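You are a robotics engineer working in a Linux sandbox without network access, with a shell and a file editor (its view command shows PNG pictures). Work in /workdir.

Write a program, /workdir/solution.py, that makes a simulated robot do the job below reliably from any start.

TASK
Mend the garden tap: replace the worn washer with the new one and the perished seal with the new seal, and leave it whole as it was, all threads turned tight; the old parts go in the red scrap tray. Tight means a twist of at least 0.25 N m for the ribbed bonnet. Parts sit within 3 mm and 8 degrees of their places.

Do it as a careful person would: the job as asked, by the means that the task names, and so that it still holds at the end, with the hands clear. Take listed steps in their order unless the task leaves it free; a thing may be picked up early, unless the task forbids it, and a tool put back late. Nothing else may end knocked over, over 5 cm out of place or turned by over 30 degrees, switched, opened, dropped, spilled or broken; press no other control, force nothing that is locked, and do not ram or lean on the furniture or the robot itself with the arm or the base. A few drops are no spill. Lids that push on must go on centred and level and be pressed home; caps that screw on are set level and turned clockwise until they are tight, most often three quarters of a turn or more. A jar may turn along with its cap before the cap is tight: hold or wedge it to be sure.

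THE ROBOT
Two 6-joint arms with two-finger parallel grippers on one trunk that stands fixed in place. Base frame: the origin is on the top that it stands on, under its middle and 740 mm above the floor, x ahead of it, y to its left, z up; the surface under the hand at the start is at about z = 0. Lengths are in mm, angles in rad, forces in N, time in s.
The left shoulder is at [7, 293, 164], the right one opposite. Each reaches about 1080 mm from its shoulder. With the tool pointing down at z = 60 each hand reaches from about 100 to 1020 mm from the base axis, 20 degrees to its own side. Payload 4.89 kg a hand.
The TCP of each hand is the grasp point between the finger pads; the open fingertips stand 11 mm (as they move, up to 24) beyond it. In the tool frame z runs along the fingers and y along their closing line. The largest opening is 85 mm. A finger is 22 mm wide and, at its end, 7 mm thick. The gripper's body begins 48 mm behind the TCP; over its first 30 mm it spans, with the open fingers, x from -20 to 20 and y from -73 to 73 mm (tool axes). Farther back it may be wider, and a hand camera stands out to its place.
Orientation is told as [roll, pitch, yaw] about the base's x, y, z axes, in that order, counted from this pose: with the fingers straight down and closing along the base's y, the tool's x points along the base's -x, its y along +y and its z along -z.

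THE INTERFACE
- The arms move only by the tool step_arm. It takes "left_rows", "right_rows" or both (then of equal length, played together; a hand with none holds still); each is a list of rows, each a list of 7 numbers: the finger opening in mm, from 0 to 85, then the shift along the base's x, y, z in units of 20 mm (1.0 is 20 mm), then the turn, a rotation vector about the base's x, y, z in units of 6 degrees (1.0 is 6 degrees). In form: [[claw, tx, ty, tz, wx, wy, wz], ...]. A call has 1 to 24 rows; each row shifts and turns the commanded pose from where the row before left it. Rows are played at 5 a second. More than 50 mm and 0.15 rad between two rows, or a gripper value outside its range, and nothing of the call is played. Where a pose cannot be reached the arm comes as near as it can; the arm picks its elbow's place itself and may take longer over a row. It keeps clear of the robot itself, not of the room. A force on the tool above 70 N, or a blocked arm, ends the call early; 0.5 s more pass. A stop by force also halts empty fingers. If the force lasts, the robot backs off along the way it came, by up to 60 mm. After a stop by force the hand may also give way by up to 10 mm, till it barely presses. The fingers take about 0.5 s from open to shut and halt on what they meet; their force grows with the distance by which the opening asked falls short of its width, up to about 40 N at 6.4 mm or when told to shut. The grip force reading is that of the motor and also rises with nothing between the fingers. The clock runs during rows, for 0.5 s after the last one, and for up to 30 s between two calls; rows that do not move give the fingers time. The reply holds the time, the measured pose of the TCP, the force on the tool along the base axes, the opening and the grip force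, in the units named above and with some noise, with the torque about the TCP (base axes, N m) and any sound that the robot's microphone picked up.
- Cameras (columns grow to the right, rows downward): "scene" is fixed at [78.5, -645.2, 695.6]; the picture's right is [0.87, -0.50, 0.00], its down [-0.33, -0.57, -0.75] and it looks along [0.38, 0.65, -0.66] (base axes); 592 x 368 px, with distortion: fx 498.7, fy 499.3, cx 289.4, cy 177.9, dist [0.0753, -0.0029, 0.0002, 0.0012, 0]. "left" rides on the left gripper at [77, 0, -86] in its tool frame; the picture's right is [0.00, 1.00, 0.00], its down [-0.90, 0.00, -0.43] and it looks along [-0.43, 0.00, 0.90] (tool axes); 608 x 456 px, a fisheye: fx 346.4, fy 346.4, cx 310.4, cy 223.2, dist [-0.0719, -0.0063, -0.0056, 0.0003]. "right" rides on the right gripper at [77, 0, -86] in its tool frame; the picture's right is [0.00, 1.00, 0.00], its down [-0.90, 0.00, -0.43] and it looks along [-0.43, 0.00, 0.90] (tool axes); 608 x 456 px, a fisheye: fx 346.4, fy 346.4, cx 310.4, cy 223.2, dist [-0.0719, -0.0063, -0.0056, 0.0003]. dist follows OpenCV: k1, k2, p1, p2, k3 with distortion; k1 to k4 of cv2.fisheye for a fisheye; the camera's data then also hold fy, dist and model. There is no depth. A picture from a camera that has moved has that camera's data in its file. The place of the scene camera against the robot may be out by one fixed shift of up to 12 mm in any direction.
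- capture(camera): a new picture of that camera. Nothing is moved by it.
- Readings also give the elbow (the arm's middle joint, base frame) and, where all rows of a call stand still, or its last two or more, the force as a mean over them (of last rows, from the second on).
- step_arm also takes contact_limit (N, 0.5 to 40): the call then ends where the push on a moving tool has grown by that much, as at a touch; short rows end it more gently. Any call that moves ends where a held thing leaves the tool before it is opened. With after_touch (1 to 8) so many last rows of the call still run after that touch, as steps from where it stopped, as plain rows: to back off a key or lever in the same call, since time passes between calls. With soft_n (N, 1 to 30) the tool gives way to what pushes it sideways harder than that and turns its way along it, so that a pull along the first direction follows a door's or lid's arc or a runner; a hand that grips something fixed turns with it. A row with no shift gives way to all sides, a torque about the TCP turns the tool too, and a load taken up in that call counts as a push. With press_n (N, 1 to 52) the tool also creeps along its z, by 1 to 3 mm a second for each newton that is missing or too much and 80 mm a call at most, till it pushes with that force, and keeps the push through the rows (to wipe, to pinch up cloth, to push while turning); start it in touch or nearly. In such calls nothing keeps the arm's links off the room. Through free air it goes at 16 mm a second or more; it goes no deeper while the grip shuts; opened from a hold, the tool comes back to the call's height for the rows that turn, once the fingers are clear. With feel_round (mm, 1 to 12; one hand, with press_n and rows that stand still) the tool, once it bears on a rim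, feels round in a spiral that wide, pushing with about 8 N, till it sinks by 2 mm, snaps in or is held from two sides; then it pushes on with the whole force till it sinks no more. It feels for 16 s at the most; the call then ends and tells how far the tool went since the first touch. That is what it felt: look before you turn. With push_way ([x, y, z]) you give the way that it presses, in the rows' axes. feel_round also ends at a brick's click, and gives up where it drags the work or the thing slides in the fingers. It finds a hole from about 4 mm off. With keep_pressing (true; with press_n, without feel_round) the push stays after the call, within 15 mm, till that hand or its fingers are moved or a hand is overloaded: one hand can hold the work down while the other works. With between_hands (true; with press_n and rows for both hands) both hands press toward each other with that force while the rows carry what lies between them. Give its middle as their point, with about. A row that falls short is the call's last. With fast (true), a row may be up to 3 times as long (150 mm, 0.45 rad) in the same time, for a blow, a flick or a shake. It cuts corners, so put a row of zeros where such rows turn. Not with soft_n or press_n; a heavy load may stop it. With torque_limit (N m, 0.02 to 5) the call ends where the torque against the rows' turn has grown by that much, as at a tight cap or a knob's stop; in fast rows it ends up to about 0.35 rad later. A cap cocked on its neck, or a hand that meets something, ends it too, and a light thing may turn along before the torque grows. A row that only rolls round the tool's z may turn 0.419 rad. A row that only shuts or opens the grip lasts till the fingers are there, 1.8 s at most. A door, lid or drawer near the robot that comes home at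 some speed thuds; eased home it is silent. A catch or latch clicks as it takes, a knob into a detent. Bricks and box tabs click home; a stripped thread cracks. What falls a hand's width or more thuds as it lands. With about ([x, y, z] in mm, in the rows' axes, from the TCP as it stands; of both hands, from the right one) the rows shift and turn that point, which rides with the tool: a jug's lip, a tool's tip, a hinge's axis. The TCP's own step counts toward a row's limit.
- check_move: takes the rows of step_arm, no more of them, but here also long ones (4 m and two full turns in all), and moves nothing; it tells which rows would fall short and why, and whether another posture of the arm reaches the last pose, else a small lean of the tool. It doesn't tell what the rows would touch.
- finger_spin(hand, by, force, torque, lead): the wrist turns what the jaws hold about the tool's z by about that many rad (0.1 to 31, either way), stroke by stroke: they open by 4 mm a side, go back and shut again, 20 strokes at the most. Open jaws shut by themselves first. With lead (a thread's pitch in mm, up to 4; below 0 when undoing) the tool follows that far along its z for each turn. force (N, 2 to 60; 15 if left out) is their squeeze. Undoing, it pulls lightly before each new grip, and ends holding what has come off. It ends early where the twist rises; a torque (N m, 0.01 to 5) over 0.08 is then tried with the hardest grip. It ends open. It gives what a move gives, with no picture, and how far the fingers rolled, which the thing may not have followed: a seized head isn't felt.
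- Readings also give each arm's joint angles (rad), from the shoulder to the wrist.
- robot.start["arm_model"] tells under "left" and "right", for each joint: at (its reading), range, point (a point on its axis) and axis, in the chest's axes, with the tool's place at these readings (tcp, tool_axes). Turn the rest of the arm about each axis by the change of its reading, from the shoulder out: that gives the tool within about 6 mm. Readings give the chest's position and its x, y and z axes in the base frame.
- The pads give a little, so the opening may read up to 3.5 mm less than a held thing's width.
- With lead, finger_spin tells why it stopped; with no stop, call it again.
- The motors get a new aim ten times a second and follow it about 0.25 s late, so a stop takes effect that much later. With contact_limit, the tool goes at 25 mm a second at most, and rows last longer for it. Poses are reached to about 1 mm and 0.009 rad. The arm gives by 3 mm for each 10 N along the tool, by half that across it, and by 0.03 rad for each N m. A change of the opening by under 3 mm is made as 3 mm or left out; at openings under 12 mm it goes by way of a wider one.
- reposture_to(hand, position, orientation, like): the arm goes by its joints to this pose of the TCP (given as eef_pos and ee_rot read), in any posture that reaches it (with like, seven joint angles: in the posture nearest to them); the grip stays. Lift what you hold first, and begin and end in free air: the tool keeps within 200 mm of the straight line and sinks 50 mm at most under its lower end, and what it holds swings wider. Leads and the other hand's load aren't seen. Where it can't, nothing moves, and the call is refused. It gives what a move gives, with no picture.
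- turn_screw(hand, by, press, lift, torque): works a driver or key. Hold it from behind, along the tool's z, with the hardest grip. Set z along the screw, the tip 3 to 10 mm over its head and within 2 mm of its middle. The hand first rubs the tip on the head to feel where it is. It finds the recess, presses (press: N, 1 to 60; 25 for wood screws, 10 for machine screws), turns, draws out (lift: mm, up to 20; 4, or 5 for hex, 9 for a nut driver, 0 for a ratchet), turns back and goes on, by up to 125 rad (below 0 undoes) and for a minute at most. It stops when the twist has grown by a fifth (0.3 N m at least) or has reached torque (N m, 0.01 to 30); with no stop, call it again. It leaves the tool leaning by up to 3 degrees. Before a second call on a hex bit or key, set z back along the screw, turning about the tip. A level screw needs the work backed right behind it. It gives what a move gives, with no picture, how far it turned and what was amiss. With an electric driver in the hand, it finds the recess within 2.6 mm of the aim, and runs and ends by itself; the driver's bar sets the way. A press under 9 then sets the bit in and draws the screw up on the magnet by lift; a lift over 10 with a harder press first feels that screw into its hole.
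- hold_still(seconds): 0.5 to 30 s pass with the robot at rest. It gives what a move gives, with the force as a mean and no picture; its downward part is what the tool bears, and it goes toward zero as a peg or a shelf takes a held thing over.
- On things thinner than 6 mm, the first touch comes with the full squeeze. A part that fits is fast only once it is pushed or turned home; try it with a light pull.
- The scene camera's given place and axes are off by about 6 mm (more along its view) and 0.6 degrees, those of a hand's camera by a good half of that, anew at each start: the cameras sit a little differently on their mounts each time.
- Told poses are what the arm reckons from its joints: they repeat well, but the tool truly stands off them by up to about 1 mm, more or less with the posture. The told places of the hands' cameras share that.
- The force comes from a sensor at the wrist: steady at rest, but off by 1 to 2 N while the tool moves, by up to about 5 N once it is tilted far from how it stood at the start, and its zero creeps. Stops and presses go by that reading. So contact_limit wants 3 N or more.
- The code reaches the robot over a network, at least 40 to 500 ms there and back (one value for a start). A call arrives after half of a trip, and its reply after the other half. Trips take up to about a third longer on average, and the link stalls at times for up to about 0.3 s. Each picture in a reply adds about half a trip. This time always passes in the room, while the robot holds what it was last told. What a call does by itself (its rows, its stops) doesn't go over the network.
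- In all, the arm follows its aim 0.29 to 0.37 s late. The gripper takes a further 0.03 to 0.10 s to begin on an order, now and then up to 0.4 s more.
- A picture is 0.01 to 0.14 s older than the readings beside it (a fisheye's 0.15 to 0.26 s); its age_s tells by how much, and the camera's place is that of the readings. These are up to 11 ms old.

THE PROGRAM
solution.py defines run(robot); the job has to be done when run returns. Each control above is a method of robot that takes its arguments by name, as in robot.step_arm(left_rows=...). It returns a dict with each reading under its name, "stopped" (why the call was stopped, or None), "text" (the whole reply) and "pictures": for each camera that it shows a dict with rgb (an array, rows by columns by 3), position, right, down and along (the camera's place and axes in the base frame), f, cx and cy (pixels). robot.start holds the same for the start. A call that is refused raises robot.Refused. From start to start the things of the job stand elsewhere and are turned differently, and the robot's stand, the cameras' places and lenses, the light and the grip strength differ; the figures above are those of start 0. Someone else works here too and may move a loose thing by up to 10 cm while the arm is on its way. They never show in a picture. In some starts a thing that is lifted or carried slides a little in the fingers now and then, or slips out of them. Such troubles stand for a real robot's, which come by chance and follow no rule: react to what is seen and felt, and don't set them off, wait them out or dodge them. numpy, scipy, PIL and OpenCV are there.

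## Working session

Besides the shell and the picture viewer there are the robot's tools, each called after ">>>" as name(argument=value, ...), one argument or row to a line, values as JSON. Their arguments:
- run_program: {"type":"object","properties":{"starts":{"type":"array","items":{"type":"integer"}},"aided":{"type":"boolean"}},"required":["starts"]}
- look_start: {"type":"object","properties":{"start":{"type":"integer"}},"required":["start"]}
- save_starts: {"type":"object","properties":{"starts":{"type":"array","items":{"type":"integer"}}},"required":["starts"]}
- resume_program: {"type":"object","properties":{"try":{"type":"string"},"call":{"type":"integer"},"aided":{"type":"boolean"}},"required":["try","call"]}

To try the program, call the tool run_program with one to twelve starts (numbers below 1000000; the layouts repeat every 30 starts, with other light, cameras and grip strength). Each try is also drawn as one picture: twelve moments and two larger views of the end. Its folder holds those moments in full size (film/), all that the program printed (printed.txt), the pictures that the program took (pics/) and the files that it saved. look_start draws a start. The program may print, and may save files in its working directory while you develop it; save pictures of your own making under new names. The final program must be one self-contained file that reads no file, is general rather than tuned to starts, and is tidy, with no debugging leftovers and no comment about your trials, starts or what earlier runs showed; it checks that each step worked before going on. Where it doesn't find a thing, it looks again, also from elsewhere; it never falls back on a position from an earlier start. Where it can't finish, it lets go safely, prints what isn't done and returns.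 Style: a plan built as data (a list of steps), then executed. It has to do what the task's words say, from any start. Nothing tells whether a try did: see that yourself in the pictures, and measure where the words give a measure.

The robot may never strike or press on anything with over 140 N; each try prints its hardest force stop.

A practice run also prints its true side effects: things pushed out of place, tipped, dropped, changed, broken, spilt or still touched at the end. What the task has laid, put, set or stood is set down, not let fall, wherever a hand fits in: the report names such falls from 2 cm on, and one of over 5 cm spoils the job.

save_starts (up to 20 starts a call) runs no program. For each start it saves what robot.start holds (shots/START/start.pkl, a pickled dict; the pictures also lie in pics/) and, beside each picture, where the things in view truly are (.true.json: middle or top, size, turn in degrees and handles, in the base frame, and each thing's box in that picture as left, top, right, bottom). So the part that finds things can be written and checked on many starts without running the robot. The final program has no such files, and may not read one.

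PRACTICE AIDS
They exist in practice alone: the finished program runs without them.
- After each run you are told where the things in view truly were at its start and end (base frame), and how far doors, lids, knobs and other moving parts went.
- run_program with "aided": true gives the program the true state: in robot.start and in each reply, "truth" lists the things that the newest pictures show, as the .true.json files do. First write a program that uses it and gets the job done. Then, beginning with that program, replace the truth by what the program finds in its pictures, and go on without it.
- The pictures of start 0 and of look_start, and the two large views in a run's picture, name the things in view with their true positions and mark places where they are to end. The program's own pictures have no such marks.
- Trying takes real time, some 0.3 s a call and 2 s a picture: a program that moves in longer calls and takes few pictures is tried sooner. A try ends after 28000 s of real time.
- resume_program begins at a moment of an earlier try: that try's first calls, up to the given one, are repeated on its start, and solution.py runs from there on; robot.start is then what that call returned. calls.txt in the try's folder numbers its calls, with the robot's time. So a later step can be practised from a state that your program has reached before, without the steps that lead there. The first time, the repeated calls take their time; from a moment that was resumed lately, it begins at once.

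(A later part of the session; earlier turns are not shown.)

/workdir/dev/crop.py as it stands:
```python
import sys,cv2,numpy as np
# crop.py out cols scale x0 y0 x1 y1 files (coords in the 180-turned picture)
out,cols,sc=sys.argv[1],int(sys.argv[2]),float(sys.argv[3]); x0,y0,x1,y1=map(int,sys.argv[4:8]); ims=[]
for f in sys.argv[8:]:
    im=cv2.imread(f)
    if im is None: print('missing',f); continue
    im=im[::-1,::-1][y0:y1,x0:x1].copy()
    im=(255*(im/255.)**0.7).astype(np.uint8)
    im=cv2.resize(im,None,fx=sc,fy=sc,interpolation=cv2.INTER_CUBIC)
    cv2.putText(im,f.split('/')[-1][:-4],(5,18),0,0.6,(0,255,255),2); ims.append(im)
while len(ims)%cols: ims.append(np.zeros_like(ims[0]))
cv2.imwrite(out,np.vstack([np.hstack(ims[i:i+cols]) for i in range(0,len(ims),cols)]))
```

>>> run_program(
  starts=[1,4,12,14,18,22],
  aided=true,
)

```text
start 1: the program ran to its end; ended at 40 s after 35 calls; force stops 0; side effects: none; picture: runs/012_start1/film.png
truly, at the start (base frame, mm): new washer middle [309.0, -267.0, 16.0], turned 117.0 degrees; new seal middle [431.0, -147.0, 21.0], turned -117.0 degrees; brass spindle middle [268.0, -100.0, 125.0], turned -90.0 degrees; ribbed bonnet middle [268.0, -100.0, 110.0], turned -90.0 degrees; blue handwheel middle [268.0, -100.0, 152.0], turned -90.0 degrees; perished seal middle [268.0, -100.0, 90.0], turned -90.0 degrees; tap scrap top [288.0, 150.0, 4.0], turned -90.0 degrees; garden tap leaflet middle [636.0, -38.0, 133.0], turned -95.0 degrees; steel parts dish middle [648.0, -620.0, 21.0], turned -90.0 degrees; single bobbin block middle [431.0, -147.0, 11.0], turned -117.0 degrees
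truly, at the end (base frame, mm): new washer middle [309.0, -267.0, 16.0], turned 117.0 degrees; new seal middle [431.0, -147.0, 21.0], turned -120.0 degrees; ribbed bonnet middle [268.0, -100.0, 110.0], turned -90.0 degrees; blue handwheel middle [268.0, -100.0, 152.0], turned -90.0 degrees; perished seal middle [268.0, -100.0, 90.0], turned -90.0 degrees; tap scrap top [288.0, 150.0, 4.0], turned -90.0 degrees; single bobbin block middle [432.0, -147.0, 11.0], turned -120.0 degrees; garden tap leaflet middle [636.0, -38.0, 133.0], turned -95.0 degrees; red scrap tray middle [288.0, 150.0, 11.0], turned -90.0 degrees
7.1   52.7] rot [0.0, -0.002, 0.0] F [ 0.3  0.1 -0.3] T [0.   0.05 0.01] w 49.6 gf 0.1 stop None
go right t 21.4 pos [ 430.9 -147.    70.1] rot [0.0, -0.004, 0.0] F [-0.2  0.5 -0.4] T [-0.08 -0.03  0.02] w 49.6 gf 0.0 stop None
   TRUTH [('new seal', [431.0, -147.0, 21.0], -120.0, 0, [19.0, 23.0])]
go right t 22.9 pos [ 430.8 -147.1   60.2] rot [0.0, -0.002, 0.0] F [0.5 0.1 0.1] T [-0.03  0.09  0.  ] w 49.6 gf 0.1 stop None
go right t 24.1 pos [ 431.1 -147.1   38.2] rot [0.0, -0.002, 0.0] F [0.5 0.1 0.4] T [-0.01  0.07  0.01] w 49.6 gf 0.0 stop None
grip right t 25.7 pos [ 431.  -147.2   38. ] rot [0.0, -0.002, 0.0] F [0.4 0.1 0.1] T [-0.01  0.06  0.01] w 39.7 gf 0.0 stop None
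grip right t 27.4 pos [ 431.  -147.2   38. ] rot [0.0, -0.002, 0.0] F [0.6 0.1 0.2] T [-0.01  0.08  0.02] w 36.5 gf 12.5 stop None
   TRUTH [('new seal', [432.0, -147.0, 21.0], -120.0, 1, [19.0, 23.0])]
go right t 29.5 pos [ 431.  -147.1   43.8] rot [0.0, -0.002, 0.0] F [-0.2 -0.6 -0.5] T [ 0.08 -0.03  0.  ] w 34.4 gf 17.0 stop stopped in row 1 (right hand): the held thing left the tool; the commanded pose is now the measured one
      ['stopped in row 1 (right hand): the held thing left the tool; the commanded pose is now the measured one']
   TRUTH [('new seal', [432.0, -147.0, 22.0], -120.0, 2, [19.0, 25.0]), ('single bobbin block', [432.0, -147.0, 11.0], -120.0, 0, [0.0, 22.0])]
go right t 31.5 pos [ 430.2 -147.4   54.1] rot [0.0, -0.002, 0.0] F [ 0.7  0.5 -0.8] T [-0.07  0.1   0.01] w 32.3 gf 0.0 stop stopped in row 2 (right hand): the held thing left the tool; the commanded pose is now the measured one
      ['stopped in row 2 (right hand): the held thing left the tool; the commanded pose is now the measured one']
   TRUTH [('new seal', [431.0, -147.0, 21.0], -120.0, 0, [19.0, 23.0]), ('single bobbin block', [432.0, -147.0, 11.0], -120.0, 0, [0.0, 22.0])]
grip right t 36.2 pos [ 430.3 -147.4   54.1] rot [0.0, -0.002, 0.0] F [ 0.7  0.5 -1. ] T [-0.07  0.1   0.01] w 32.3 gf 0.1 stop None
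   TRUTH [('new seal', [431.0, -147.0, 21.0], -120.0, 0, [19.0, 23.0]), ('single bobbin block', [432.0, -147.0, 11.0], -120.0, 0, [0.0, 22.0])]
grip right t 38.4 pos [ 430.3 -147.4   54.1] rot [0.0, -0.002, 0.0] F [ 0.6  0.2 -0.9] T [-0.03  0.08  0.01] w 50.4 gf 0.1 stop None
go right t 39.5 pos [ 430.7 -147.3   70.5] rot [0.0, -0.004, 0.0] F [ 0.4 -0.1 -0.6] T [0.02 0.06 0.02] w 50.4 gf 0.0 stop None
   TRUTH [('new seal', [431.0, -147.0, 21.0], -120.0, 0, [19.0, 23.0])]
real 132.79321360588074

start 4: the program ran to its end; ended at 34 s after 35 calls; force stops 0; side effects: none; picture: runs/012_start4/film.png
truly, at the start (base frame, mm): new washer middle [242.0, -179.0, 16.0], turned -129.0 degrees; new seal middle [355.0, -220.0, 21.0], turned -68.0 degrees; ribbed bonnet middle [268.0, -50.0, 110.0], turned -90.0 degrees; blue handwheel middle [268.0, -50.0, 152.0], turned -90.0 degrees; perished seal middle [268.0, -50.0, 90.0], turned -90.0 degrees; tap scrap top [288.0, 200.0, 4.0], turned -90.0 degrees; garden tap leaflet middle [596.0, 81.0, 133.0], turned -82.0 degrees; single bobbin block middle [355.0, -220.0, 11.0], turned -68.0 degrees
truly, at the end (base frame, mm): new washer middle [242.0, -179.0, 16.0], turned -129.0 degrees; new seal middle [355.0, -221.0, 21.0], turned -64.0 degrees; ribbed bonnet middle [268.0, -50.0, 110.0], turned -90.0 degrees; blue handwheel middle [268.0, -50.0, 152.0], turned -90.0 degrees; perished seal middle [268.0, -50.0, 90.0], turned -90.0 degrees; tap scrap top [288.0, 200.0, 4.0], turned -90.0 degrees; single bobbin block middle [355.0, -220.0, 11.0], turned -66.0 degrees; garden tap leaflet middle [596.0, 81.0, 133.0], turned -82.0 degrees; red scrap tray middle [288.0, 200.0, 11.0], turned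 -90.0 degrees
 -221.0, 21.0], -65.0, 0, [19.0, 23.0]), ('single bobbin block', [354.0, -220.0, 11.0], -67.0, 0, [0.0, 22.0])]
grip right t 17.3 pos [ 354.7 -220.4   54.2] rot [-0.002, -0.002, -0.001] F [ 0.   0.9 -0.7] T [-0.1  -0.02 -0.01] w 50.4 gf 0.1 stop None
go right t 18.2 pos [ 354.7 -220.5   70. ] rot [-0.002, -0.002, -0.001] F [ 0.1  0.2 -0.7] T [-0.03  0.   -0.01] w 50.4 gf 0.0 stop None
   TRUTH [('new seal', [355.0, -221.0, 21.0], -65.0, 0, [19.0, 23.0])]
go right t 19.3 pos [ 354.6 -221.3   60.2] rot [-0.002, -0.002, -0.001] F [ 0.2  0.7 -0.2] T [-0.09  0.02  0.01] w 50.0 gf 0.1 stop None
go right t 20.3 pos [ 354.8 -221.    38.4] rot [-0.002, -0.002, -0.001] F [ 0.  -0.1 -0.4] T [ 0.01 -0.01  0.01] w 50.0 gf 0.1 stop None
grip right t 21.6 pos [ 354.8 -221.    38.3] rot [-0.002, -0.002, -0.001] F [ 0.   0.3 -0.1] T [-0.03  0.    0.01] w 40.0 gf 0.1 stop None
grip right t 23.9 pos [ 354.8 -221.    38.4] rot [-0.002, -0.002, -0.001] F [0.  0.1 0. ] T [-0.02  0.    0.02] w 37.2 gf 38.0 stop None
   TRUTH [('new seal', [354.0, -221.0, 21.0], -65.0, 0, [19.0, 23.0])]
go right t 25.5 pos [ 354.5 -221.    44.2] rot [-0.002, -0.002, -0.001] F [ 0.2 -0.1 -0.8] T [0.02 0.02 0.  ] w 28.8 gf 0.0 stop stopped in row 1 (right hand): the held thing left the tool; the commanded pose is now the measured one
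      ['stopped in row 1 (right hand): the held thing left the tool; the commanded pose is now the measured one']
   TRUTH [('new seal', [355.0, -221.0, 23.0], -64.0, 0, [22.0, 25.0]), ('single bobbin block', [355.0, -220.0, 11.0], -66.0, 0, [0.0, 22.0])]
go right t 27.4 pos [ 354.3 -221.1   54.3] rot [-0.002, -0.004, -0.002] F [ 0.1  0.1 -1.3] T [-0.01  0.02  0.01] w 31.2 gf 0.1 stop None
   TRUTH [('new seal', [355.0, -221.0, 21.0], -64.0, 0, [19.0, 23.0]), ('single bobbin block', [355.0, -220.0, 11.0], -66.0, 0, [0.0, 22.0])]
grip right t 31.4 pos [ 354.3 -221.1   54.2] rot [-0.002, -0.004, -0.002] F [-0.1  0.1 -1.2] T [-0.02 -0.01  0.01] w 31.2 gf 0.0 stop None
   TRUTH [('new seal', [355.0, -221.0, 21.0], -64.0, 0, [19.0, 23.0]), ('single bobbin block', [355.0, -220.0, 11.0], -66.0, 0, [0.0, 22.0])]
grip right t 33.1 pos [ 354.3 -221.1   54.2] rot [-0.002, -0.004, -0.002] F [ 0.1  0.1 -1.1] T [-0.02  0.03  0.01] w 50.4 gf 0.1 stop None
go right t 34.0 pos [ 354.3 -221.2   69.6] rot [-0.002, -0.004, -0.002] F [ 0.1  0.2 -1.1] T [-0.03  0.01  0.  ] w 50.4 gf 0.1 stop None
   TRUTH [('new seal', [355.0, -221.0, 21.0], -64.0, 0, [19.0, 23.0])]
real 115.87783098220825

start 12: the program ran to its end; ended at 35 s after 35 calls; force stops 0; side effects: none; picture: runs/012_start12/film.png
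truly, at the start (base frame, mm): new washer middle [359.0, -17.0, 16.0], turned -109.0 degrees; new seal middle [387.0, -167.0, 21.0], turned -63.0 degrees; brass spindle middle [268.0, 0.0, 125.0], turned -90.0 degrees; ribbed bonnet middle [268.0, 0.0, 110.0], turned -90.0 degrees; blue handwheel middle [268.0, 0.0, 152.0], turned -90.0 degrees; perished seal middle [268.0, 0.0, 90.0], turned -90.0 degrees; tap scrap top [288.0, 250.0, 4.0], turned -90.0 degrees; lid middle [678.0, 480.0, 153.0], turned -90.0 degrees; penetrating oil can middle [678.0, 480.0, 81.0], turned -90.0 degrees; garden tap leaflet middle [598.0, 31.0, 133.0], turned -94.0 degrees; single bobbin block middle [387.0, -167.0, 11.0], turned -63.0 degrees
truly, at the end (base frame, mm): new washer middle [359.0, -17.0, 16.0], turned -109.0 degrees; new seal middle [387.0, -167.0, 21.0], turned -60.0 degrees; brass spindle middle [268.0, 0.0, 125.0], turned -90.0 degrees; ribbed bonnet middle [268.0, 0.0, 110.0], turned -90.0 degrees; blue handwheel middle [268.0, 0.0, 152.0], turned -90.0 degrees; perished seal middle [268.0, 0.0, 90.0], turned -90.0 degrees; tap scrap top [288.0, 250.0, 4.0], turned -90.0 degrees; single bobbin block middle [387.0, -167.0, 11.0], turned -60.0 degrees; garden tap leaflet middle [598.0, 31.0, 133.0], turned -94.0 degrees; lid middle [678.0, 480.0, 153.0], turned -90.0 degrees; penetrating oil can middle [678.0, 480.0, 81.0], turned -90.0 degrees; red scrap tray middle [288.0, 250.0, 11.0], turned -90.0 degrees; steel parts dish middle [648.0, -520.0, 21.0], turned -90.0 degrees
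] T [-0.04  0.03 -0.01] w 33.2 gf 0.0 stop None
   TRUTH [('new seal', [387.0, -167.0, 21.0], -61.0, 0, [19.0, 23.0]), ('single bobbin block', [387.0, -166.0, 11.0], -60.0, 0, [0.0, 22.0])]
grip right t 17.8 pos [ 386.6 -166.8   49.7] rot [0.0, 0.002, 0.0] F [ 0.4  0.1 -0.1] T [-0.03  0.06 -0.01] w 50.0 gf 0.1 stop None
go right t 18.9 pos [ 386.3 -166.6   70. ] rot [0.0, 0.002, 0.0] F [-0.1 -0.2 -0.2] T [ 0.01 -0.01  0.  ] w 50.0 gf 0.1 stop None
   TRUTH [('new seal', [387.0, -167.0, 21.0], -61.0, 0, [19.0, 23.0])]
go right t 20.1 pos [ 386.5 -166.5   60.2] rot [0.0, 0.002, 0.0] F [ 0.8 -0.2 -0.4] T [0.03 0.11 0.  ] w 50.0 gf 0.0 stop None
go right t 21.1 pos [ 386.6 -166.7   33.9] rot [0.0, 0.004, 0.0] F [ 0.1 -0.2  0. ] T [ 0.01  0.02 -0.01] w 50.0 gf 0.1 stop None
grip right t 22.6 pos [ 386.5 -166.7   33.8] rot [0.0, 0.002, 0.0] F [ 0.1 -0.3  0.1] T [0.03 0.02 0.  ] w 40.0 gf 0.0 stop None
grip right t 24.0 pos [ 386.5 -166.7   33.7] rot [0.0, 0.002, 0.0] F [ 0.2 -0.3  0. ] T [ 0.04  0.03 -0.01] w 36.7 gf 8.8 stop None
   TRUTH [('new seal', [387.0, -167.0, 21.0], -61.0, 1, [19.0, 23.0])]
go right t 26.1 pos [ 386.5 -166.8   39.6] rot [0.0, 0.002, 0.0] F [ 0.4  0.3 -0.7] T [-0.04  0.07 -0.01] w 36.4 gf 9.4 stop None
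   TRUTH [('new seal', [387.0, -166.0, 22.0], -60.0, 0, [20.0, 23.0]), ('single bobbin block', [387.0, -167.0, 11.0], -60.0, 0, [0.0, 22.0])]
go right t 27.6 pos [ 386.2 -166.5   50.1] rot [0.002, 0.0, 0.0] F [ 0.1  0.2 -0.5] T [-0.02  0.02 -0.01] w 33.2 gf 0.0 stop stopped in row 1 (right hand): the held thing left the tool; the commanded pose is now the measured one
      ['stopped in row 1 (right hand): the held thing left the tool; the commanded pose is now the measured one']
   TRUTH [('new seal', [387.0, -167.0, 21.0], -60.0, 0, [19.0, 23.0]), ('single bobbin block', [387.0, -167.0, 11.0], -60.0, 0, [0.0, 22.0])]
grip right t 31.9 pos [ 386.3 -166.5   50. ] rot [0.002, 0.0, 0.0] F [ 0.4 -0.3 -0.7] T [ 0.03  0.07 -0.01] w 33.2 gf 0.0 stop None
   TRUTH [('new seal', [387.0, -167.0, 21.0], -60.0, 0, [19.0, 23.0]), ('single bobbin block', [387.0, -167.0, 11.0], -60.0, 0, [0.0, 22.0])]
grip right t 33.7 pos [ 386.3 -166.5   50. ] rot [0.002, 0.0, 0.0] F [ 0.3 -0.3 -0.4] T [ 0.04  0.05 -0.01] w 50.3 gf 0.0 stop None
go right t 34.7 pos [ 385.9 -166.8   69.6] rot [0.002, 0.0, 0.0] F [ 0.2  0.1 -0.3] T [-0.01  0.02 -0.01] w 50.3 gf 0.0 stop None
   TRUTH [('new seal', [387.0, -167.0, 21.0], -60.0, 0, [19.0, 23.0])]
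real 121.19947910308838

start 14: the program ran to its end; ended at 32 s after 35 calls; force stops 0; side effects: none; picture: runs/012_start14/film.png
truly, at the start (base frame, mm): new washer middle [472.0, -76.0, 16.0], turned 128.0 degrees; new seal middle [305.0, -138.0, 21.0], turned -90.0 degrees; ribbed bonnet middle [268.0, 0.0, 110.0], turned -90.0 degrees; blue handwheel middle [268.0, 0.0, 152.0], turned -90.0 degrees; perished seal middle [268.0, 0.0, 90.0], turned -90.0 degrees; tap scrap top [288.0, 250.0, 4.0], turned -90.0 degrees; garden tap leaflet middle [611.0, -72.0, 133.0], turned -87.0 degrees; lid middle [678.0, 480.0, 153.0], turned -90.0 degrees; penetrating oil can middle [678.0, 480.0, 81.0], turned -90.0 degrees; single bobbin block middle [305.0, -138.0, 11.0], turned -90.0 degrees
truly, at the end (base frame, mm): new washer middle [472.0, -76.0, 16.0], turned 128.0 degrees; new seal middle [305.0, -139.0, 21.0], turned -90.0 degrees; ribbed bonnet middle [268.0, 0.0, 110.0], turned -90.0 degrees; blue handwheel middle [268.0, 0.0, 152.0], turned -90.0 degrees; perished seal middle [268.0, 0.0, 90.0], turned -90.0 degrees; tap scrap top [288.0, 250.0, 4.0], turned -90.0 degrees; single bobbin block middle [307.0, -139.0, 11.0], turned -90.0 degrees; garden tap leaflet middle [611.0, -72.0, 133.0], turned -87.0 degrees; lid middle [678.0, 480.0, 153.0], turned -90.0 degrees; red scrap tray middle [288.0, 250.0, 11.0], turned -90.0 degrees; penetrating oil can middle [678.0, 480.0, 81.0], turned -90.0 degrees
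None
   TRUTH [('new seal', [305.0, -138.0, 27.0], -90.0, 1, [25.0, 29.0]), ('single bobbin block', [306.0, -139.0, 11.0], -90.0, 0, [0.0, 22.0])]
grip right t 15.1 pos [ 305.4 -137.8   50.3] rot [0.0, 0.0, 0.0] F [-0.4 -0.1 -0.7] T [ 0.03 -0.04  0.  ] w 16.7 gf 41.6 stop None
   TRUTH [('new seal', [305.0, -138.0, 27.0], -90.0, 1, [25.0, 29.0]), ('single bobbin block', [306.0, -139.0, 11.0], -90.0, 0, [0.0, 22.0])]
grip right t 17.0 pos [ 305.4 -137.8   50.3] rot [0.0, 0.0, 0.0] F [-0.5  0.1 -0.2] T [ 0.   -0.06 -0.01] w 50.0 gf 0.0 stop None
go right t 18.0 pos [ 305.1 -138.    70.8] rot [0.0, -0.002, 0.0] F [ 0.2  0.  -0.1] T [ 0.01  0.03 -0.01] w 50.0 gf 0.0 stop None
   TRUTH [('new seal', [305.0, -138.0, 21.0], -90.0, 0, [19.0, 23.0])]
go right t 19.1 pos [ 305.  -138.2   59.7] rot [0.0, 0.0, 0.0] F [ 0.8 -0.1  0.4] T [-0.01  0.1   0.01] w 50.0 gf 0.1 stop None
go right t 20.0 pos [ 305.5 -138.    34.1] rot [0.0, 0.0, 0.0] F [ 0.1 -0.2  0.1] T [0.02 0.   0.02] w 50.0 gf 0.1 stop None
grip right t 21.3 pos [ 305.5 -138.    34. ] rot [0.0, 0.0, 0.0] F [ 0.2 -0.4  0.1] T [0.06 0.03 0.02] w 40.1 gf 0.0 stop None
grip right t 22.9 pos [ 305.4 -138.    34. ] rot [0.0, 0.0, 0.0] F [-0.2 -0.1  0.5] T [-0.03 -0.03  0.02] w 36.5 gf 42.0 stop None
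   TRUTH [('new seal', [305.0, -138.0, 21.0], -90.0, 1, [19.0, 23.0])]
go right t 24.2 pos [ 305.3 -137.9   40.1] rot [0.0, 0.0, 0.0] F [ 0.1  0.  -0.5] T [0.   0.04 0.01] w 34.4 gf 41.1 stop None
   TRUTH [('new seal', [306.0, -138.0, 25.0], -90.0, 0, [23.0, 26.0]), ('single bobbin block', [306.0, -138.0, 15.0], -90.0, 0, [4.0, 26.0])]
go right t 25.5 pos [ 305.2 -137.9   50. ] rot [0.0, 0.0, 0.0] F [ 0.1 -0.1 -0.4] T [ 0.02  0.   -0.01] w 34.4 gf 41.6 stop None
   TRUTH [('new seal', [306.0, -138.0, 31.0], -91.0, 1, [29.0, 33.0]), ('single bobbin block', [306.0, -138.0, 19.0], -90.0, 0, [8.0, 30.0])]
grip right t 29.5 pos [ 305.3 -137.9   50.1] rot [0.0, 0.0, 0.0] F [ 0.1  0.3 -0.3] T [-0.03  0.02 -0.01] w 16.7 gf 42.3 stop None
   TRUTH [('new seal', [304.0, -138.0, 31.0], -90.0, 10, [25.0, 36.0]), ('single bobbin block', [307.0, -139.0, 11.0], -90.0, 0, [0.0, 22.0])]
grip right t 31.3 pos [ 305.3 -137.9   50.1] rot [0.0, 0.0, 0.0] F [ 0.2  0.  -0.3] T [ 0.    0.03 -0.02] w 49.6 gf 0.1 stop None
go right t 32.2 pos [ 305.1 -137.9   70.1] rot [0.0, 0.0, 0.0] F [-0.4  0.1  0.1] T [-0.01 -0.07  0.01] w 49.6 gf 0.1 stop None
   TRUTH [('new seal', [305.0, -139.0, 21.0], -90.0, 0, [19.0, 23.0])]
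real 145.70006561279297

start 18: the program ran to its end; ended at 35 s after 35 calls; force stops 1, the hardest at 70 N; side effects: none; picture: runs/012_start18/film.png
truly, at the start (base frame, mm): new washer middle [108.0, -96.0, 16.0], turned -71.0 degrees; new seal middle [357.0, -189.0, 21.0], turned -102.0 degrees; ribbed bonnet middle [268.0, 0.0, 110.0], turned -90.0 degrees; blue handwheel middle [268.0, 0.0, 152.0], turned -90.0 degrees; perished seal middle [268.0, 0.0, 90.0], turned -90.0 degrees; tap scrap top [288.0, 250.0, 4.0], turned -90.0 degrees; garden tap leaflet middle [544.0, 98.0, 133.0], turned -88.0 degrees; single bobbin block middle [357.0, -189.0, 11.0], turned -102.0 degrees
truly, at the end (base frame, mm): new washer middle [108.0, -96.0, 16.0], turned -71.0 degrees; new seal middle [347.0, -189.0, 19.0], turned -96.0 degrees; ribbed bonnet middle [268.0, 0.0, 110.0], turned -90.0 degrees; blue handwheel middle [268.0, 0.0, 152.0], turned -90.0 degrees; perished seal middle [268.0, 0.0, 90.0], turned -90.0 degrees; tap scrap top [288.0, 250.0, 4.0], turned -90.0 degrees; single bobbin block middle [358.0, -190.0, 11.0], turned -98.0 degrees; garden tap leaflet middle [544.0, 98.0, 133.0], turned -88.0 degrees; steel parts dish middle [648.0, -520.0, 21.0], turned -90.0 degrees; red scrap tray middle [288.0, 250.0, 11.0], turned -90.0 degrees
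0.0 gf 0.0 stop None
      ['stops so far: 1, the hardest at 70 N']
go right t 18.9 pos [ 356.8 -189.    65.5] rot [0.0, 0.0, 0.0] F [-0.2  0.4 -0.8] T [-0.08 -0.05  0.  ] w 50.4 gf 0.0 stop None
      ['stops so far: 1, the hardest at 70 N']
   TRUTH [('new seal', [356.0, -190.0, 21.0], -92.0, 0, [19.0, 23.0])]
go right t 20.2 pos [ 355.2 -190.3   55.3] rot [0.0, 0.002, 0.0] F [-0.5  0.4  0.1] T [-0.07 -0.09  0.01] w 50.0 gf 0.2 stop None
      ['stops so far: 1, the hardest at 70 N']
go right t 21.3 pos [ 355.6 -190.2   34.8] rot [0.0, 0.002, 0.0] F [0.2 0.3 0.5] T [-0.02  0.01 -0.01] w 50.0 gf 0.0 stop None
      ['stops so far: 1, the hardest at 70 N']
grip right t 22.7 pos [ 355.5 -190.3   34.7] rot [0.0, 0.002, 0.0] F [0.3 0.2 0. ] T [-0.03  0.02 -0.01] w 40.0 gf 0.0 stop None
      ['stops so far: 1, the hardest at 70 N']
grip right t 24.4 pos [ 355.5 -190.3   34.8] rot [0.0, 0.002, 0.0] F [-0.1  0.1  0.9] T [-0.02 -0.03  0.  ] w 36.8 gf 30.0 stop None
      ['stops so far: 1, the hardest at 70 N']
   TRUTH [('new seal', [356.0, -190.0, 21.0], -92.0, 1, [19.0, 23.0])]
go right t 26.0 pos [ 356.  -189.8   40.4] rot [0.0, 0.0, 0.0] F [-0.1  0.2 -1.4] T [-0.04 -0.06  0.01] w 36.0 gf 29.9 stop None
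      ['stops so far: 1, the hardest at 70 N']
   TRUTH [('new seal', [358.0, -190.0, 24.0], -104.0, 0, [22.0, 26.0]), ('single bobbin block', [358.0, -190.0, 14.0], -101.0, 0, [3.0, 25.0])]
go right t 27.5 pos [ 355.2 -190.2   50.5] rot [0.0, 0.002, 0.0] F [-0.8 -0.7 -0.8] T [ 0.09 -0.12 -0.02] w 17.6 gf 29.3 stop None
      ['stops so far: 1, the hardest at 70 N']
   TRUTH [('new seal', [351.0, -190.0, 28.0], -98.0, 1, [26.0, 31.0]), ('single bobbin block', [358.0, -190.0, 11.0], -98.0, 0, [0.0, 22.0])]
grip right t 32.0 pos [ 355.5 -190.2   50.7] rot [0.0, 0.002, 0.0] F [-1.1 -0.7 -0.5] T [ 0.1  -0.17 -0.03] w 17.6 gf 29.7 stop None
      ['stops so far: 1, the hardest at 70 N']
   TRUTH [('new seal', [351.0, -190.0, 28.0], -97.0, 1, [26.0, 31.0]), ('single bobbin block', [358.0, -190.0, 11.0], -98.0, 0, [0.0, 22.0])]
grip right t 33.9 pos [ 355.5 -190.2   50.7] rot [0.0, 0.002, 0.0] F [-1.3 -0.5 -0.6] T [ 0.07 -0.19 -0.02] w 50.4 gf 0.1 stop None
      ['stops so far: 1, the hardest at 70 N']
go right t 35.0 pos [ 355.8 -189.9   65.7] rot [0.0, 0.0, 0.0] F [ 0.  -0.4 -0.2] T [0.03 0.   0.  ] w 50.4 gf 0.1 stop None
      ['stops so far: 1, the hardest at 70 N']
   TRUTH [('new seal', [347.0, -189.0, 19.0], -96.0, 30, [8.0, 30.0])]
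real 154.46293258666992

start 22: the program ran to its end; ended at 41 s after 35 calls; force stops 0; side effects: none; picture: runs/012_start22/film.png
truly, at the start (base frame, mm): new washer middle [170.0, -126.0, 16.0], turned -101.0 degrees; new seal middle [381.0, -221.0, 21.0], turned -103.0 degrees; ribbed bonnet middle [268.0, -150.0, 110.0], turned -90.0 degrees; blue handwheel middle [268.0, -150.0, 152.0], turned -90.0 degrees; perished seal middle [268.0, -150.0, 90.0], turned -90.0 degrees; tap scrap top [288.0, 100.0, 4.0], turned -90.0 degrees; garden tap leaflet middle [552.0, -155.0, 133.0], turned -90.0 degrees; single bobbin block middle [381.0, -221.0, 11.0], turned -103.0 degrees; red scrap tray middle [288.0, 100.0, 11.0], turned -90.0 degrees
truly, at the end (base frame, mm): new washer middle [170.0, -126.0, 16.0], turned -101.0 degrees; new seal middle [379.0, -221.0, 21.0], turned -101.0 degrees; ribbed bonnet middle [268.0, -150.0, 110.0], turned -90.0 degrees; blue handwheel middle [268.0, -150.0, 152.0], turned -90.0 degrees; perished seal middle [268.0, -150.0, 90.0], turned -90.0 degrees; tap scrap top [288.0, 100.0, 4.0], turned -90.0 degrees; single bobbin block middle [380.0, -222.0, 11.0], turned -100.0 degrees; garden tap leaflet middle [552.0, -155.0, 133.0], turned -90.0 degrees; red scrap tray middle [288.0, 100.0, 11.0], turned -90.0 degrees
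al', [381.0, -221.0, 21.0], -99.0, 0, [19.0, 23.0]), ('single bobbin block', [381.0, -221.0, 11.0], -102.0, 0, [0.0, 22.0])]
grip right t 22.3 pos [ 380.4 -220.9   47.5] rot [-0.002, -0.002, 0.003] F [ 0.2  0.1 -0.2] T [-0.02  0.03  0.  ] w 50.4 gf 0.1 stop None
go right t 23.6 pos [ 380.2 -221.    70. ] rot [-0.002, -0.002, 0.003] F [ 0.7  0.7 -0.1] T [-0.11  0.09 -0.01] w 50.4 gf 0.0 stop None
   TRUTH [('new seal', [381.0, -221.0, 21.0], -99.0, 0, [19.0, 23.0])]
go right t 25.5 pos [ 380.8 -220.8   59.7] rot [-0.002, -0.002, 0.003] F [ 0.3  0.4 -0.3] T [-0.06  0.04  0.01] w 50.4 gf 0.1 stop None
go right t 26.7 pos [ 381.  -220.7   33.1] rot [-0.002, -0.002, 0.003] F [0.2 0.4 0.1] T [-0.06  0.05  0.01] w 50.4 gf 0.0 stop None
grip right t 28.3 pos [ 380.7 -220.8   33.1] rot [0.0, -0.002, 0.003] F [ 0.3  0.5 -0.1] T [-0.08  0.05  0.01] w 40.4 gf 0.2 stop None
grip right t 30.0 pos [ 380.7 -220.8   33.2] rot [-0.002, -0.002, 0.003] F [0.3 0.8 0. ] T [-0.12  0.05  0.02] w 37.6 gf 24.3 stop None
   TRUTH [('new seal', [381.0, -221.0, 21.0], -99.0, 1, [19.0, 23.0])]
go right t 32.3 pos [ 380.5 -220.8   38.3] rot [-0.002, -0.002, 0.003] F [ 0.3  0.1 -1. ] T [-0.02  0.03 -0.01] w 36.4 gf 18.8 stop None
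   TRUTH [('new seal', [381.0, -221.0, 21.0], -99.0, 0, [19.0, 23.0]), ('single bobbin block', [381.0, -221.0, 11.0], -101.0, 0, [0.0, 22.0])]
go right t 34.7 pos [ 380.4 -220.8   48.8] rot [0.0, -0.002, 0.003] F [ 0.6  0.  -1.4] T [-0.02  0.09  0.  ] w 32.8 gf 6.7 stop None
   TRUTH [('new seal', [379.0, -221.0, 21.0], -101.0, 0, [19.0, 23.0]), ('single bobbin block', [380.0, -222.0, 11.0], -100.0, 0, [0.0, 22.0])]
grip right t 36.9 pos [ 380.4 -220.8   48.9] rot [-0.002, -0.002, 0.003] F [ 0.2  0.3 -1. ] T [-0.05  0.04  0.01] w 30.4 gf 0.0 stop stopped in row 1 (right hand): the held thing left the tool; the commanded pose is now the measured one
      ['stopped in row 1 (right hand): the held thing left the tool; the commanded pose is now the measured one']
   TRUTH [('new seal', [379.0, -221.0, 21.0], -101.0, 0, [19.0, 23.0]), ('single bobbin block', [380.0, -222.0, 11.0], -100.0, 0, [0.0, 22.0])]
grip right t 39.2 pos [ 380.4 -220.8   48.9] rot [-0.002, -0.002, 0.003] F [ 0.6  0.1 -1. ] T [-0.03  0.08  0.  ] w 50.4 gf 0.1 stop None
go right t 40.6 pos [ 380.5 -220.8   69.6] rot [0.0, -0.002, 0.003] F [ 0.8  0.3 -1.5] T [-0.05  0.11 -0.01] w 50.4 gf 0.1 stop None
   TRUTH [('new seal', [379.0, -221.0, 21.0], -101.0, 0, [19.0, 23.0])]
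real 141.60026288032532
```

```bash
cd /workdir; for R in $(ls -d runs/* | tail -6); do echo $R; grep -v '^      \["stopped' $R/printed.txt | grep -v "^      \['stopped" | sed 's/rot \[[^]]*\]//; s/right t//; s/ T \[[^]]*\]//; s/stopped in row \([0-9]*\) (right hand)://; s/single bobbin //' | cut -c1-135 | grep -v "^go.* w 5[01].*None" | grep -v "^grip.* w [45][019]\." | head -20; tail -1 $R/printed.txt; done
```

```text
runs/012_start1
PAR (38, 33)
grip  8.6 pos [ 431.  -147.2   37.5]  F [0.5 0.1 0.6] w 36.8 gf 14.9 stop None
   TRUTH [('new seal', [431.0, -147.0, 21.0], -117.0, 1, [19.0, 23.0])]
go  11.2 pos [ 431.  -147.1   43.4]  F [ 0.1  0.8 -0.5] w 35.2 gf 3.6 stop  the held thing left the tool; the commanded pose is now the
   TRUTH [('new seal', [432.0, -147.0, 22.0], -120.0, 4, [19.0, 26.0]), ('block', [431.0, -148.0, 11.0], -120.0, 0, [0.0, 22.0])]
go  13.4 pos [ 430.9 -147.1   52.7]  F [ 0.5  0.1 -0.2] w 32.8 gf 0.1 stop  the held thing left the tool; the commanded pose is now the
   TRUTH [('new seal', [431.0, -147.0, 21.0], -120.0, 0, [19.0, 23.0]), ('block', [432.0, -148.0, 11.0], -120.0, 0, [0.0, 22.0])]
grip  18.1 pos [ 430.9 -147.1   52.7]  F [ 0.2  0.3 -0.1] w 32.8 gf 0.0 stop None
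   TRUTH [('new seal', [431.0, -147.0, 21.0], -120.0, 0, [19.0, 23.0]), ('block', [432.0, -148.0, 11.0], -120.0, 0, [0.0, 22.0])]
go  21.4 pos [ 430.9 -147.    70.1]  F [-0.2  0.5 -0.4] w 49.6 gf 0.0 stop None
   TRUTH [('new seal', [431.0, -147.0, 21.0], -120.0, 0, [19.0, 23.0])]
go  22.9 pos [ 430.8 -147.1   60.2]  F [0.5 0.1 0.1] w 49.6 gf 0.1 stop None
go  24.1 pos [ 431.1 -147.1   38.2]  F [0.5 0.1 0.4] w 49.6 gf 0.0 stop None
grip  25.7 pos [ 431.  -147.2   38. ]  F [0.4 0.1 0.1] w 39.7 gf 0.0 stop None
grip  27.4 pos [ 431.  -147.2   38. ]  F [0.6 0.1 0.2] w 36.5 gf 12.5 stop None
   TRUTH [('new seal', [432.0, -147.0, 21.0], -120.0, 1, [19.0, 23.0])]
go  29.5 pos [ 431.  -147.1   43.8]  F [-0.2 -0.6 -0.5] w 34.4 gf 17.0 stop  the held thing left the tool; the commanded pose is now th
   TRUTH [('new seal', [432.0, -147.0, 22.0], -120.0, 2, [19.0, 25.0]), ('block', [432.0, -147.0, 11.0], -120.0, 0, [0.0, 22.0])]
go  31.5 pos [ 430.2 -147.4   54.1]  F [ 0.7  0.5 -0.8] w 32.3 gf 0.0 stop  the held thing left the tool; the commanded pose is now the
   TRUTH [('new seal', [431.0, -147.0, 21.0], -120.0, 0, [19.0, 23.0]), ('block', [432.0, -147.0, 11.0], -120.0, 0, [0.0, 22.0])]
real 132.79321360588074
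runs/012_start12
PAR (34, 33)
grip  7.8 pos [ 386.6 -166.9   34.6]  F [ 0.7 -0.1  0. ] w 36.7 gf 11.4 stop None
   TRUTH [('new seal', [387.0, -167.0, 22.0], -63.0, 0, [20.0, 23.0])]
go  10.1 pos [ 386.6 -166.5   40.2]  F [ 0.1 -0.7  0. ] w 36.7 gf 9.9 stop None
   TRUTH [('new seal', [387.0, -167.0, 21.0], -63.0, 0, [19.0, 23.0]), ('block', [387.0, -166.0, 11.0], -60.0, 0, [0.0, 22.0])]
go  11.8 pos [ 386.5 -166.9   49.6]  F [ 0.4 -0.1 -0.3] w 33.2 gf 0.1 stop  the held thing left the tool; the commanded pose is now the
   TRUTH [('new seal', [387.0, -167.0, 21.0], -61.0, 0, [19.0, 23.0]), ('block', [387.0, -166.0, 11.0], -60.0, 0, [0.0, 22.0])]
grip  15.9 pos [ 386.6 -166.8   49.7]  F [ 0.2  0.1 -0.2] w 33.2 gf 0.0 stop None
   TRUTH [('new seal', [387.0, -167.0, 21.0], -61.0, 0, [19.0, 23.0]), ('block', [387.0, -166.0, 11.0], -60.0, 0, [0.0, 22.0])]
   TRUTH [('new seal', [387.0, -167.0, 21.0], -61.0, 0, [19.0, 23.0])]
grip  24.0 pos [ 386.5 -166.7   33.7]  F [ 0.2 -0.3  0. ] w 36.7 gf 8.8 stop None
   TRUTH [('new seal', [387.0, -167.0, 21.0], -61.0, 1, [19.0, 23.0])]
go  26.1 pos [ 386.5 -166.8   39.6]  F [ 0.4  0.3 -0.7] w 36.4 gf 9.4 stop None
   TRUTH [('new seal', [387.0, -166.0, 22.0], -60.0, 0, [20.0, 23.0]), ('block', [387.0, -167.0, 11.0], -60.0, 0, [0.0, 22.0])]
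go  27.6 pos [ 386.2 -166.5   50.1]  F [ 0.1  0.2 -0.5] w 33.2 gf 0.0 stop  the held thing left the tool; the commanded pose is now the
   TRUTH [('new seal', [387.0, -167.0, 21.0], -60.0, 0, [19.0, 23.0]), ('block', [387.0, -167.0, 11.0], -60.0, 0, [0.0, 22.0])]
grip  31.9 pos [ 386.3 -166.5   50. ]  F [ 0.4 -0.3 -0.7] w 33.2 gf 0.0 stop None
   TRUTH [('new seal', [387.0, -167.0, 21.0], -60.0, 0, [19.0, 23.0]), ('block', [387.0, -167.0, 11.0], -60.0, 0, [0.0, 22.0])]
   TRUTH [('new seal', [387.0, -167.0, 21.0], -60.0, 0, [19.0, 23.0])]
real 121.19947910308838
real 121.19947910308838
runs/012_start14
PAR (34, 0)
grip  7.7 pos [ 305.2 -138.4   34.7]  F [-0.1 -0.2  0.3] w 36.5 gf 41.8 stop None
   TRUTH [('new seal', [305.0, -138.0, 21.0], -90.0, 1, [19.0, 23.0])]
go  9.2 pos [ 305.2 -138.1   39.7]  F [ 0.2  0.1 -1. ] w 34.4 gf 41.2 stop None
   TRUTH [('new seal', [305.0, -138.0, 23.0], -90.0, 0, [22.0, 25.0]), ('block', [305.0, -138.0, 13.0], -90.0, 0, [2.0, 24.0])]
go  11.1 pos [ 305.4 -137.8   50.4]  F [-0.1  0.  -0.7] w 16.7 gf 41.8 stop None
   TRUTH [('new seal', [305.0, -138.0, 27.0], -90.0, 1, [25.0, 29.0]), ('block', [306.0, -139.0, 11.0], -90.0, 0, [0.0, 22.0])]
grip  15.1 pos [ 305.4 -137.8   50.3]  F [-0.4 -0.1 -0.7] w 16.7 gf 41.6 stop None
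   TRUTH [('new seal', [305.0, -138.0, 27.0], -90.0, 1, [25.0, 29.0]), ('block', [306.0, -139.0, 11.0], -90.0, 0, [0.0, 22.0])]
   TRUTH [('new seal', [305.0, -138.0, 21.0], -90.0, 0, [19.0, 23.0])]
grip  22.9 pos [ 305.4 -138.    34. ]  F [-0.2 -0.1  0.5] w 36.5 gf 42.0 stop None
   TRUTH [('new seal', [305.0, -138.0, 21.0], -90.0, 1, [19.0, 23.0])]
go  24.2 pos [ 305.3 -137.9   40.1]  F [ 0.1  0.  -0.5] w 34.4 gf 41.1 stop None
   TRUTH [('new seal', [306.0, -138.0, 25.0], -90.0, 0, [23.0, 26.0]), ('block', [306.0, -138.0, 15.0], -90.0, 0, [4.0, 26.0])]
go  25.5 pos [ 305.2 -137.9   50. ]  F [ 0.1 -0.1 -0.4] w 34.4 gf 41.6 stop None
   TRUTH [('new seal', [306.0, -138.0, 31.0], -91.0, 1, [29.0, 33.0]), ('block', [306.0, -138.0, 19.0], -90.0, 0, [8.0, 30.0])]
grip  29.5 pos [ 305.3 -137.9   50.1]  F [ 0.1  0.3 -0.3] w 16.7 gf 42.3 stop None
   TRUTH [('new seal', [304.0, -138.0, 31.0], -90.0, 10, [25.0, 36.0]), ('block', [307.0, -139.0, 11.0], -90.0, 0, [0.0, 22.0])]
go  32.2 pos [ 305.1 -137.9   70.1]  F [-0.4  0.1  0.1] w 49.6 gf 0.1 stop None
   TRUTH [('new seal', [305.0, -139.0, 21.0], -90.0, 0, [19.0, 23.0])]
real 145.70006561279297
runs/012_start18
PAR (39, 0)
grip  7.8 pos [ 356.8 -189.    39.2]  F [-0.1  0.8  1.5] w 38.0 gf 29.4 stop None
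   TRUTH [('new seal', [357.0, -189.0, 21.0], -102.0, 1, [19.0, 24.0])]
go  9.4 pos [ 357.  -189.1   45.4]  F [-3.3 -0.8 14.6] w 17.2 gf 30.1 stop  the force on the tool passed its limit at 70 N (the reading
      ['stops so far: 1, the hardest at 70 N', ' the force on the tool passed its limit at 70 N (the readings are from after the stop);
   TRUTH [('new seal', [356.0, -189.0, 23.0], -95.0, 0, [22.0, 25.0]), ('block', [357.0, -190.0, 11.0], -102.0, 0, [0.0, 22.0])]
go  11.6 pos [ 356.7 -189.1   50.2]  F [-0.5  0.7 -1. ] w 17.2 gf 30.3 stop None
      ['stops so far: 1, the hardest at 70 N']
   TRUTH [('new seal', [355.0, -189.0, 28.0], -93.0, 0, [27.0, 30.0]), ('block', [357.0, -190.0, 11.0], -102.0, 0, [0.0, 22.0])]
grip  15.9 pos [ 356.7 -189.1   50.2]  F [-0.3  0.8 -0.7] w 17.2 gf 29.9 stop None
      ['stops so far: 1, the hardest at 70 N']
   TRUTH [('new seal', [355.0, -189.0, 28.0], -93.0, 0, [27.0, 30.0]), ('block', [357.0, -190.0, 11.0], -102.0, 0, [0.0, 22.0])]
      ['stops so far: 1, the hardest at 70 N']
      ['stops so far: 1, the hardest at 70 N']
   TRUTH [('new seal', [356.0, -190.0, 21.0], -92.0, 0, [19.0, 23.0])]
      ['stops so far: 1, the hardest at 70 N']
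      ['stops so far: 1, the hardest at 70 N']
      ['stops so far: 1, the hardest at 70 N']
grip  24.4 pos [ 355.5 -190.3   34.8]  F [-0.1  0.1  0.9] w 36.8 gf 30.0 stop None
      ['stops so far: 1, the hardest at 70 N']
real 154.46293258666992
runs/012_start22
PAR (33, 31)
grip  9.3 pos [ 380.6 -220.8   33.2]  F [ 0.5  0.1 -0.5] w 37.6 gf 24.2 stop None
   TRUTH [('new seal', [381.0, -221.0, 21.0], -103.0, 0, [19.0, 23.0])]
go  11.8 pos [ 380.5 -220.9   38.7]  F [ 0.2  0.4 -1.4] w 35.6 gf 15.1 stop None
   TRUTH [('new seal', [381.0, -221.0, 21.0], -103.0, 0, [19.0, 23.0]), ('block', [381.0, -221.0, 11.0], -102.0, 0, [0.0, 22.0])]
go  14.5 pos [ 380.3 -220.9   47.4]  F [ 0.3  0.8 -0.9] w 30.8 gf 0.8 stop  the held thing left the tool; the commanded pose is now the
   TRUTH [('new seal', [381.0, -221.0, 21.0], -99.0, 0, [19.0, 23.0]), ('block', [381.0, -221.0, 11.0], -102.0, 0, [0.0, 22.0])]
grip  19.8 pos [ 380.4 -220.9   47.5]  F [0.5 0.1 0.3] w 30.4 gf 0.0 stop None
   TRUTH [('new seal', [381.0, -221.0, 21.0], -99.0, 0, [19.0, 23.0]), ('block', [381.0, -221.0, 11.0], -102.0, 0, [0.0, 22.0])]
   TRUTH [('new seal', [381.0, -221.0, 21.0], -99.0, 0, [19.0, 23.0])]
grip  30.0 pos [ 380.7 -220.8   33.2]  F [0.3 0.8 0. ] w 37.6 gf 24.3 stop None
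   TRUTH [('new seal', [381.0, -221.0, 21.0], -99.0, 1, [19.0, 23.0])]
go  32.3 pos [ 380.5 -220.8   38.3]  F [ 0.3  0.1 -1. ] w 36.4 gf 18.8 stop None
   TRUTH [('new seal', [381.0, -221.0, 21.0], -99.0, 0, [19.0, 23.0]), ('block', [381.0, -221.0, 11.0], -101.0, 0, [0.0, 22.0])]
go  34.7 pos [ 380.4 -220.8   48.8]  F [ 0.6  0.  -1.4] w 32.8 gf 6.7 stop None
   TRUTH [('new seal', [379.0, -221.0, 21.0], -101.0, 0, [19.0, 23.0]), ('block', [380.0, -222.0, 11.0], -100.0, 0, [0.0, 22.0])]
grip  36.9 pos [ 380.4 -220.8   48.9]  F [ 0.2  0.3 -1. ] w 30.4 gf 0.0 stop  the held thing left the tool; the commanded pose is now t
   TRUTH [('new seal', [379.0, -221.0, 21.0], -101.0, 0, [19.0, 23.0]), ('block', [380.0, -222.0, 11.0], -100.0, 0, [0.0, 22.0])]
   TRUTH [('new seal', [379.0, -221.0, 21.0], -101.0, 0, [19.0, 23.0])]
real 141.60026288032532
real 141.60026288032532
runs/012_start4
PAR (38, 30)
grip  7.4 pos [ 354.8 -220.6   38.1]  F [0.2 0.  0.3] w 37.6 gf 37.5 stop None
   TRUTH [('new seal', [355.0, -220.0, 21.0], -68.0, 0, [19.0, 23.0])]
go  9.1 pos [ 354.7 -220.3   44. ]  F [ 0.6  0.2 -0.9] w 28.8 gf 1.2 stop  the held thing left the tool; the commanded pose is now the 
   TRUTH [('new seal', [354.0, -220.0, 23.0], -68.0, 0, [22.0, 25.0]), ('block', [354.0, -220.0, 11.0], -67.0, 0, [0.0, 22.0])]
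go  11.6 pos [ 354.7 -220.4   54.2]  F [-0.1  0.6 -0.6] w 31.2 gf 0.0 stop None
   TRUTH [('new seal', [355.0, -221.0, 21.0], -65.0, 0, [19.0, 23.0]), ('block', [354.0, -220.0, 11.0], -67.0, 0, [0.0, 22.0])]
grip  15.6 pos [ 354.7 -220.4   54.2]  F [ 0.   0.7 -0.4] w 31.2 gf 0.0 stop None
   TRUTH [('new seal', [355.0, -221.0, 21.0], -65.0, 0, [19.0, 23.0]), ('block', [354.0, -220.0, 11.0], -67.0, 0, [0.0, 22.0])]
   TRUTH [('new seal', [355.0, -221.0, 21.0], -65.0, 0, [19.0, 23.0])]
grip  23.9 pos [ 354.8 -221.    38.4]  F [0.  0.1 0. ] w 37.2 gf 38.0 stop None
   TRUTH [('new seal', [354.0, -221.0, 21.0], -65.0, 0, [19.0, 23.0])]
go  25.5 pos [ 354.5 -221.    44.2]  F [ 0.2 -0.1 -0.8] w 28.8 gf 0.0 stop  the held thing left the tool; the commanded pose is now the
   TRUTH [('new seal', [355.0, -221.0, 23.0], -64.0, 0, [22.0, 25.0]), ('block', [355.0, -220.0, 11.0], -66.0, 0, [0.0, 22.0])]
go  27.4 pos [ 354.3 -221.1   54.3]  F [ 0.1  0.1 -1.3] w 31.2 gf 0.1 stop None
   TRUTH [('new seal', [355.0, -221.0, 21.0], -64.0, 0, [19.0, 23.0]), ('block', [355.0, -220.0, 11.0], -66.0, 0, [0.0, 22.0])]
grip  31.4 pos [ 354.3 -221.1   54.2]  F [-0.1  0.1 -1.2] w 31.2 gf 0.0 stop None
   TRUTH [('new seal', [355.0, -221.0, 21.0], -64.0, 0, [19.0, 23.0]), ('block', [355.0, -220.0, 11.0], -66.0, 0, [0.0, 22.0])]
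   TRUTH [('new seal', [355.0, -221.0, 21.0], -64.0, 0, [19.0, 23.0])]
real 115.87783098220825
real 115.87783098220825
```

```bash
cd /workdir; python3 dev/crop.py v/a.png 5 2.2 215 90 385 250 runs/012_start14/{a0,b0,c0,b1,c1}.png runs/012_start18/{a0,b0,c0,b1,c1}.png runs/012_start4/{a0,b0}.png runs/012_start1/{b0,b1}.png runs/012_start22/c1.png
```

```text
(no output)
```

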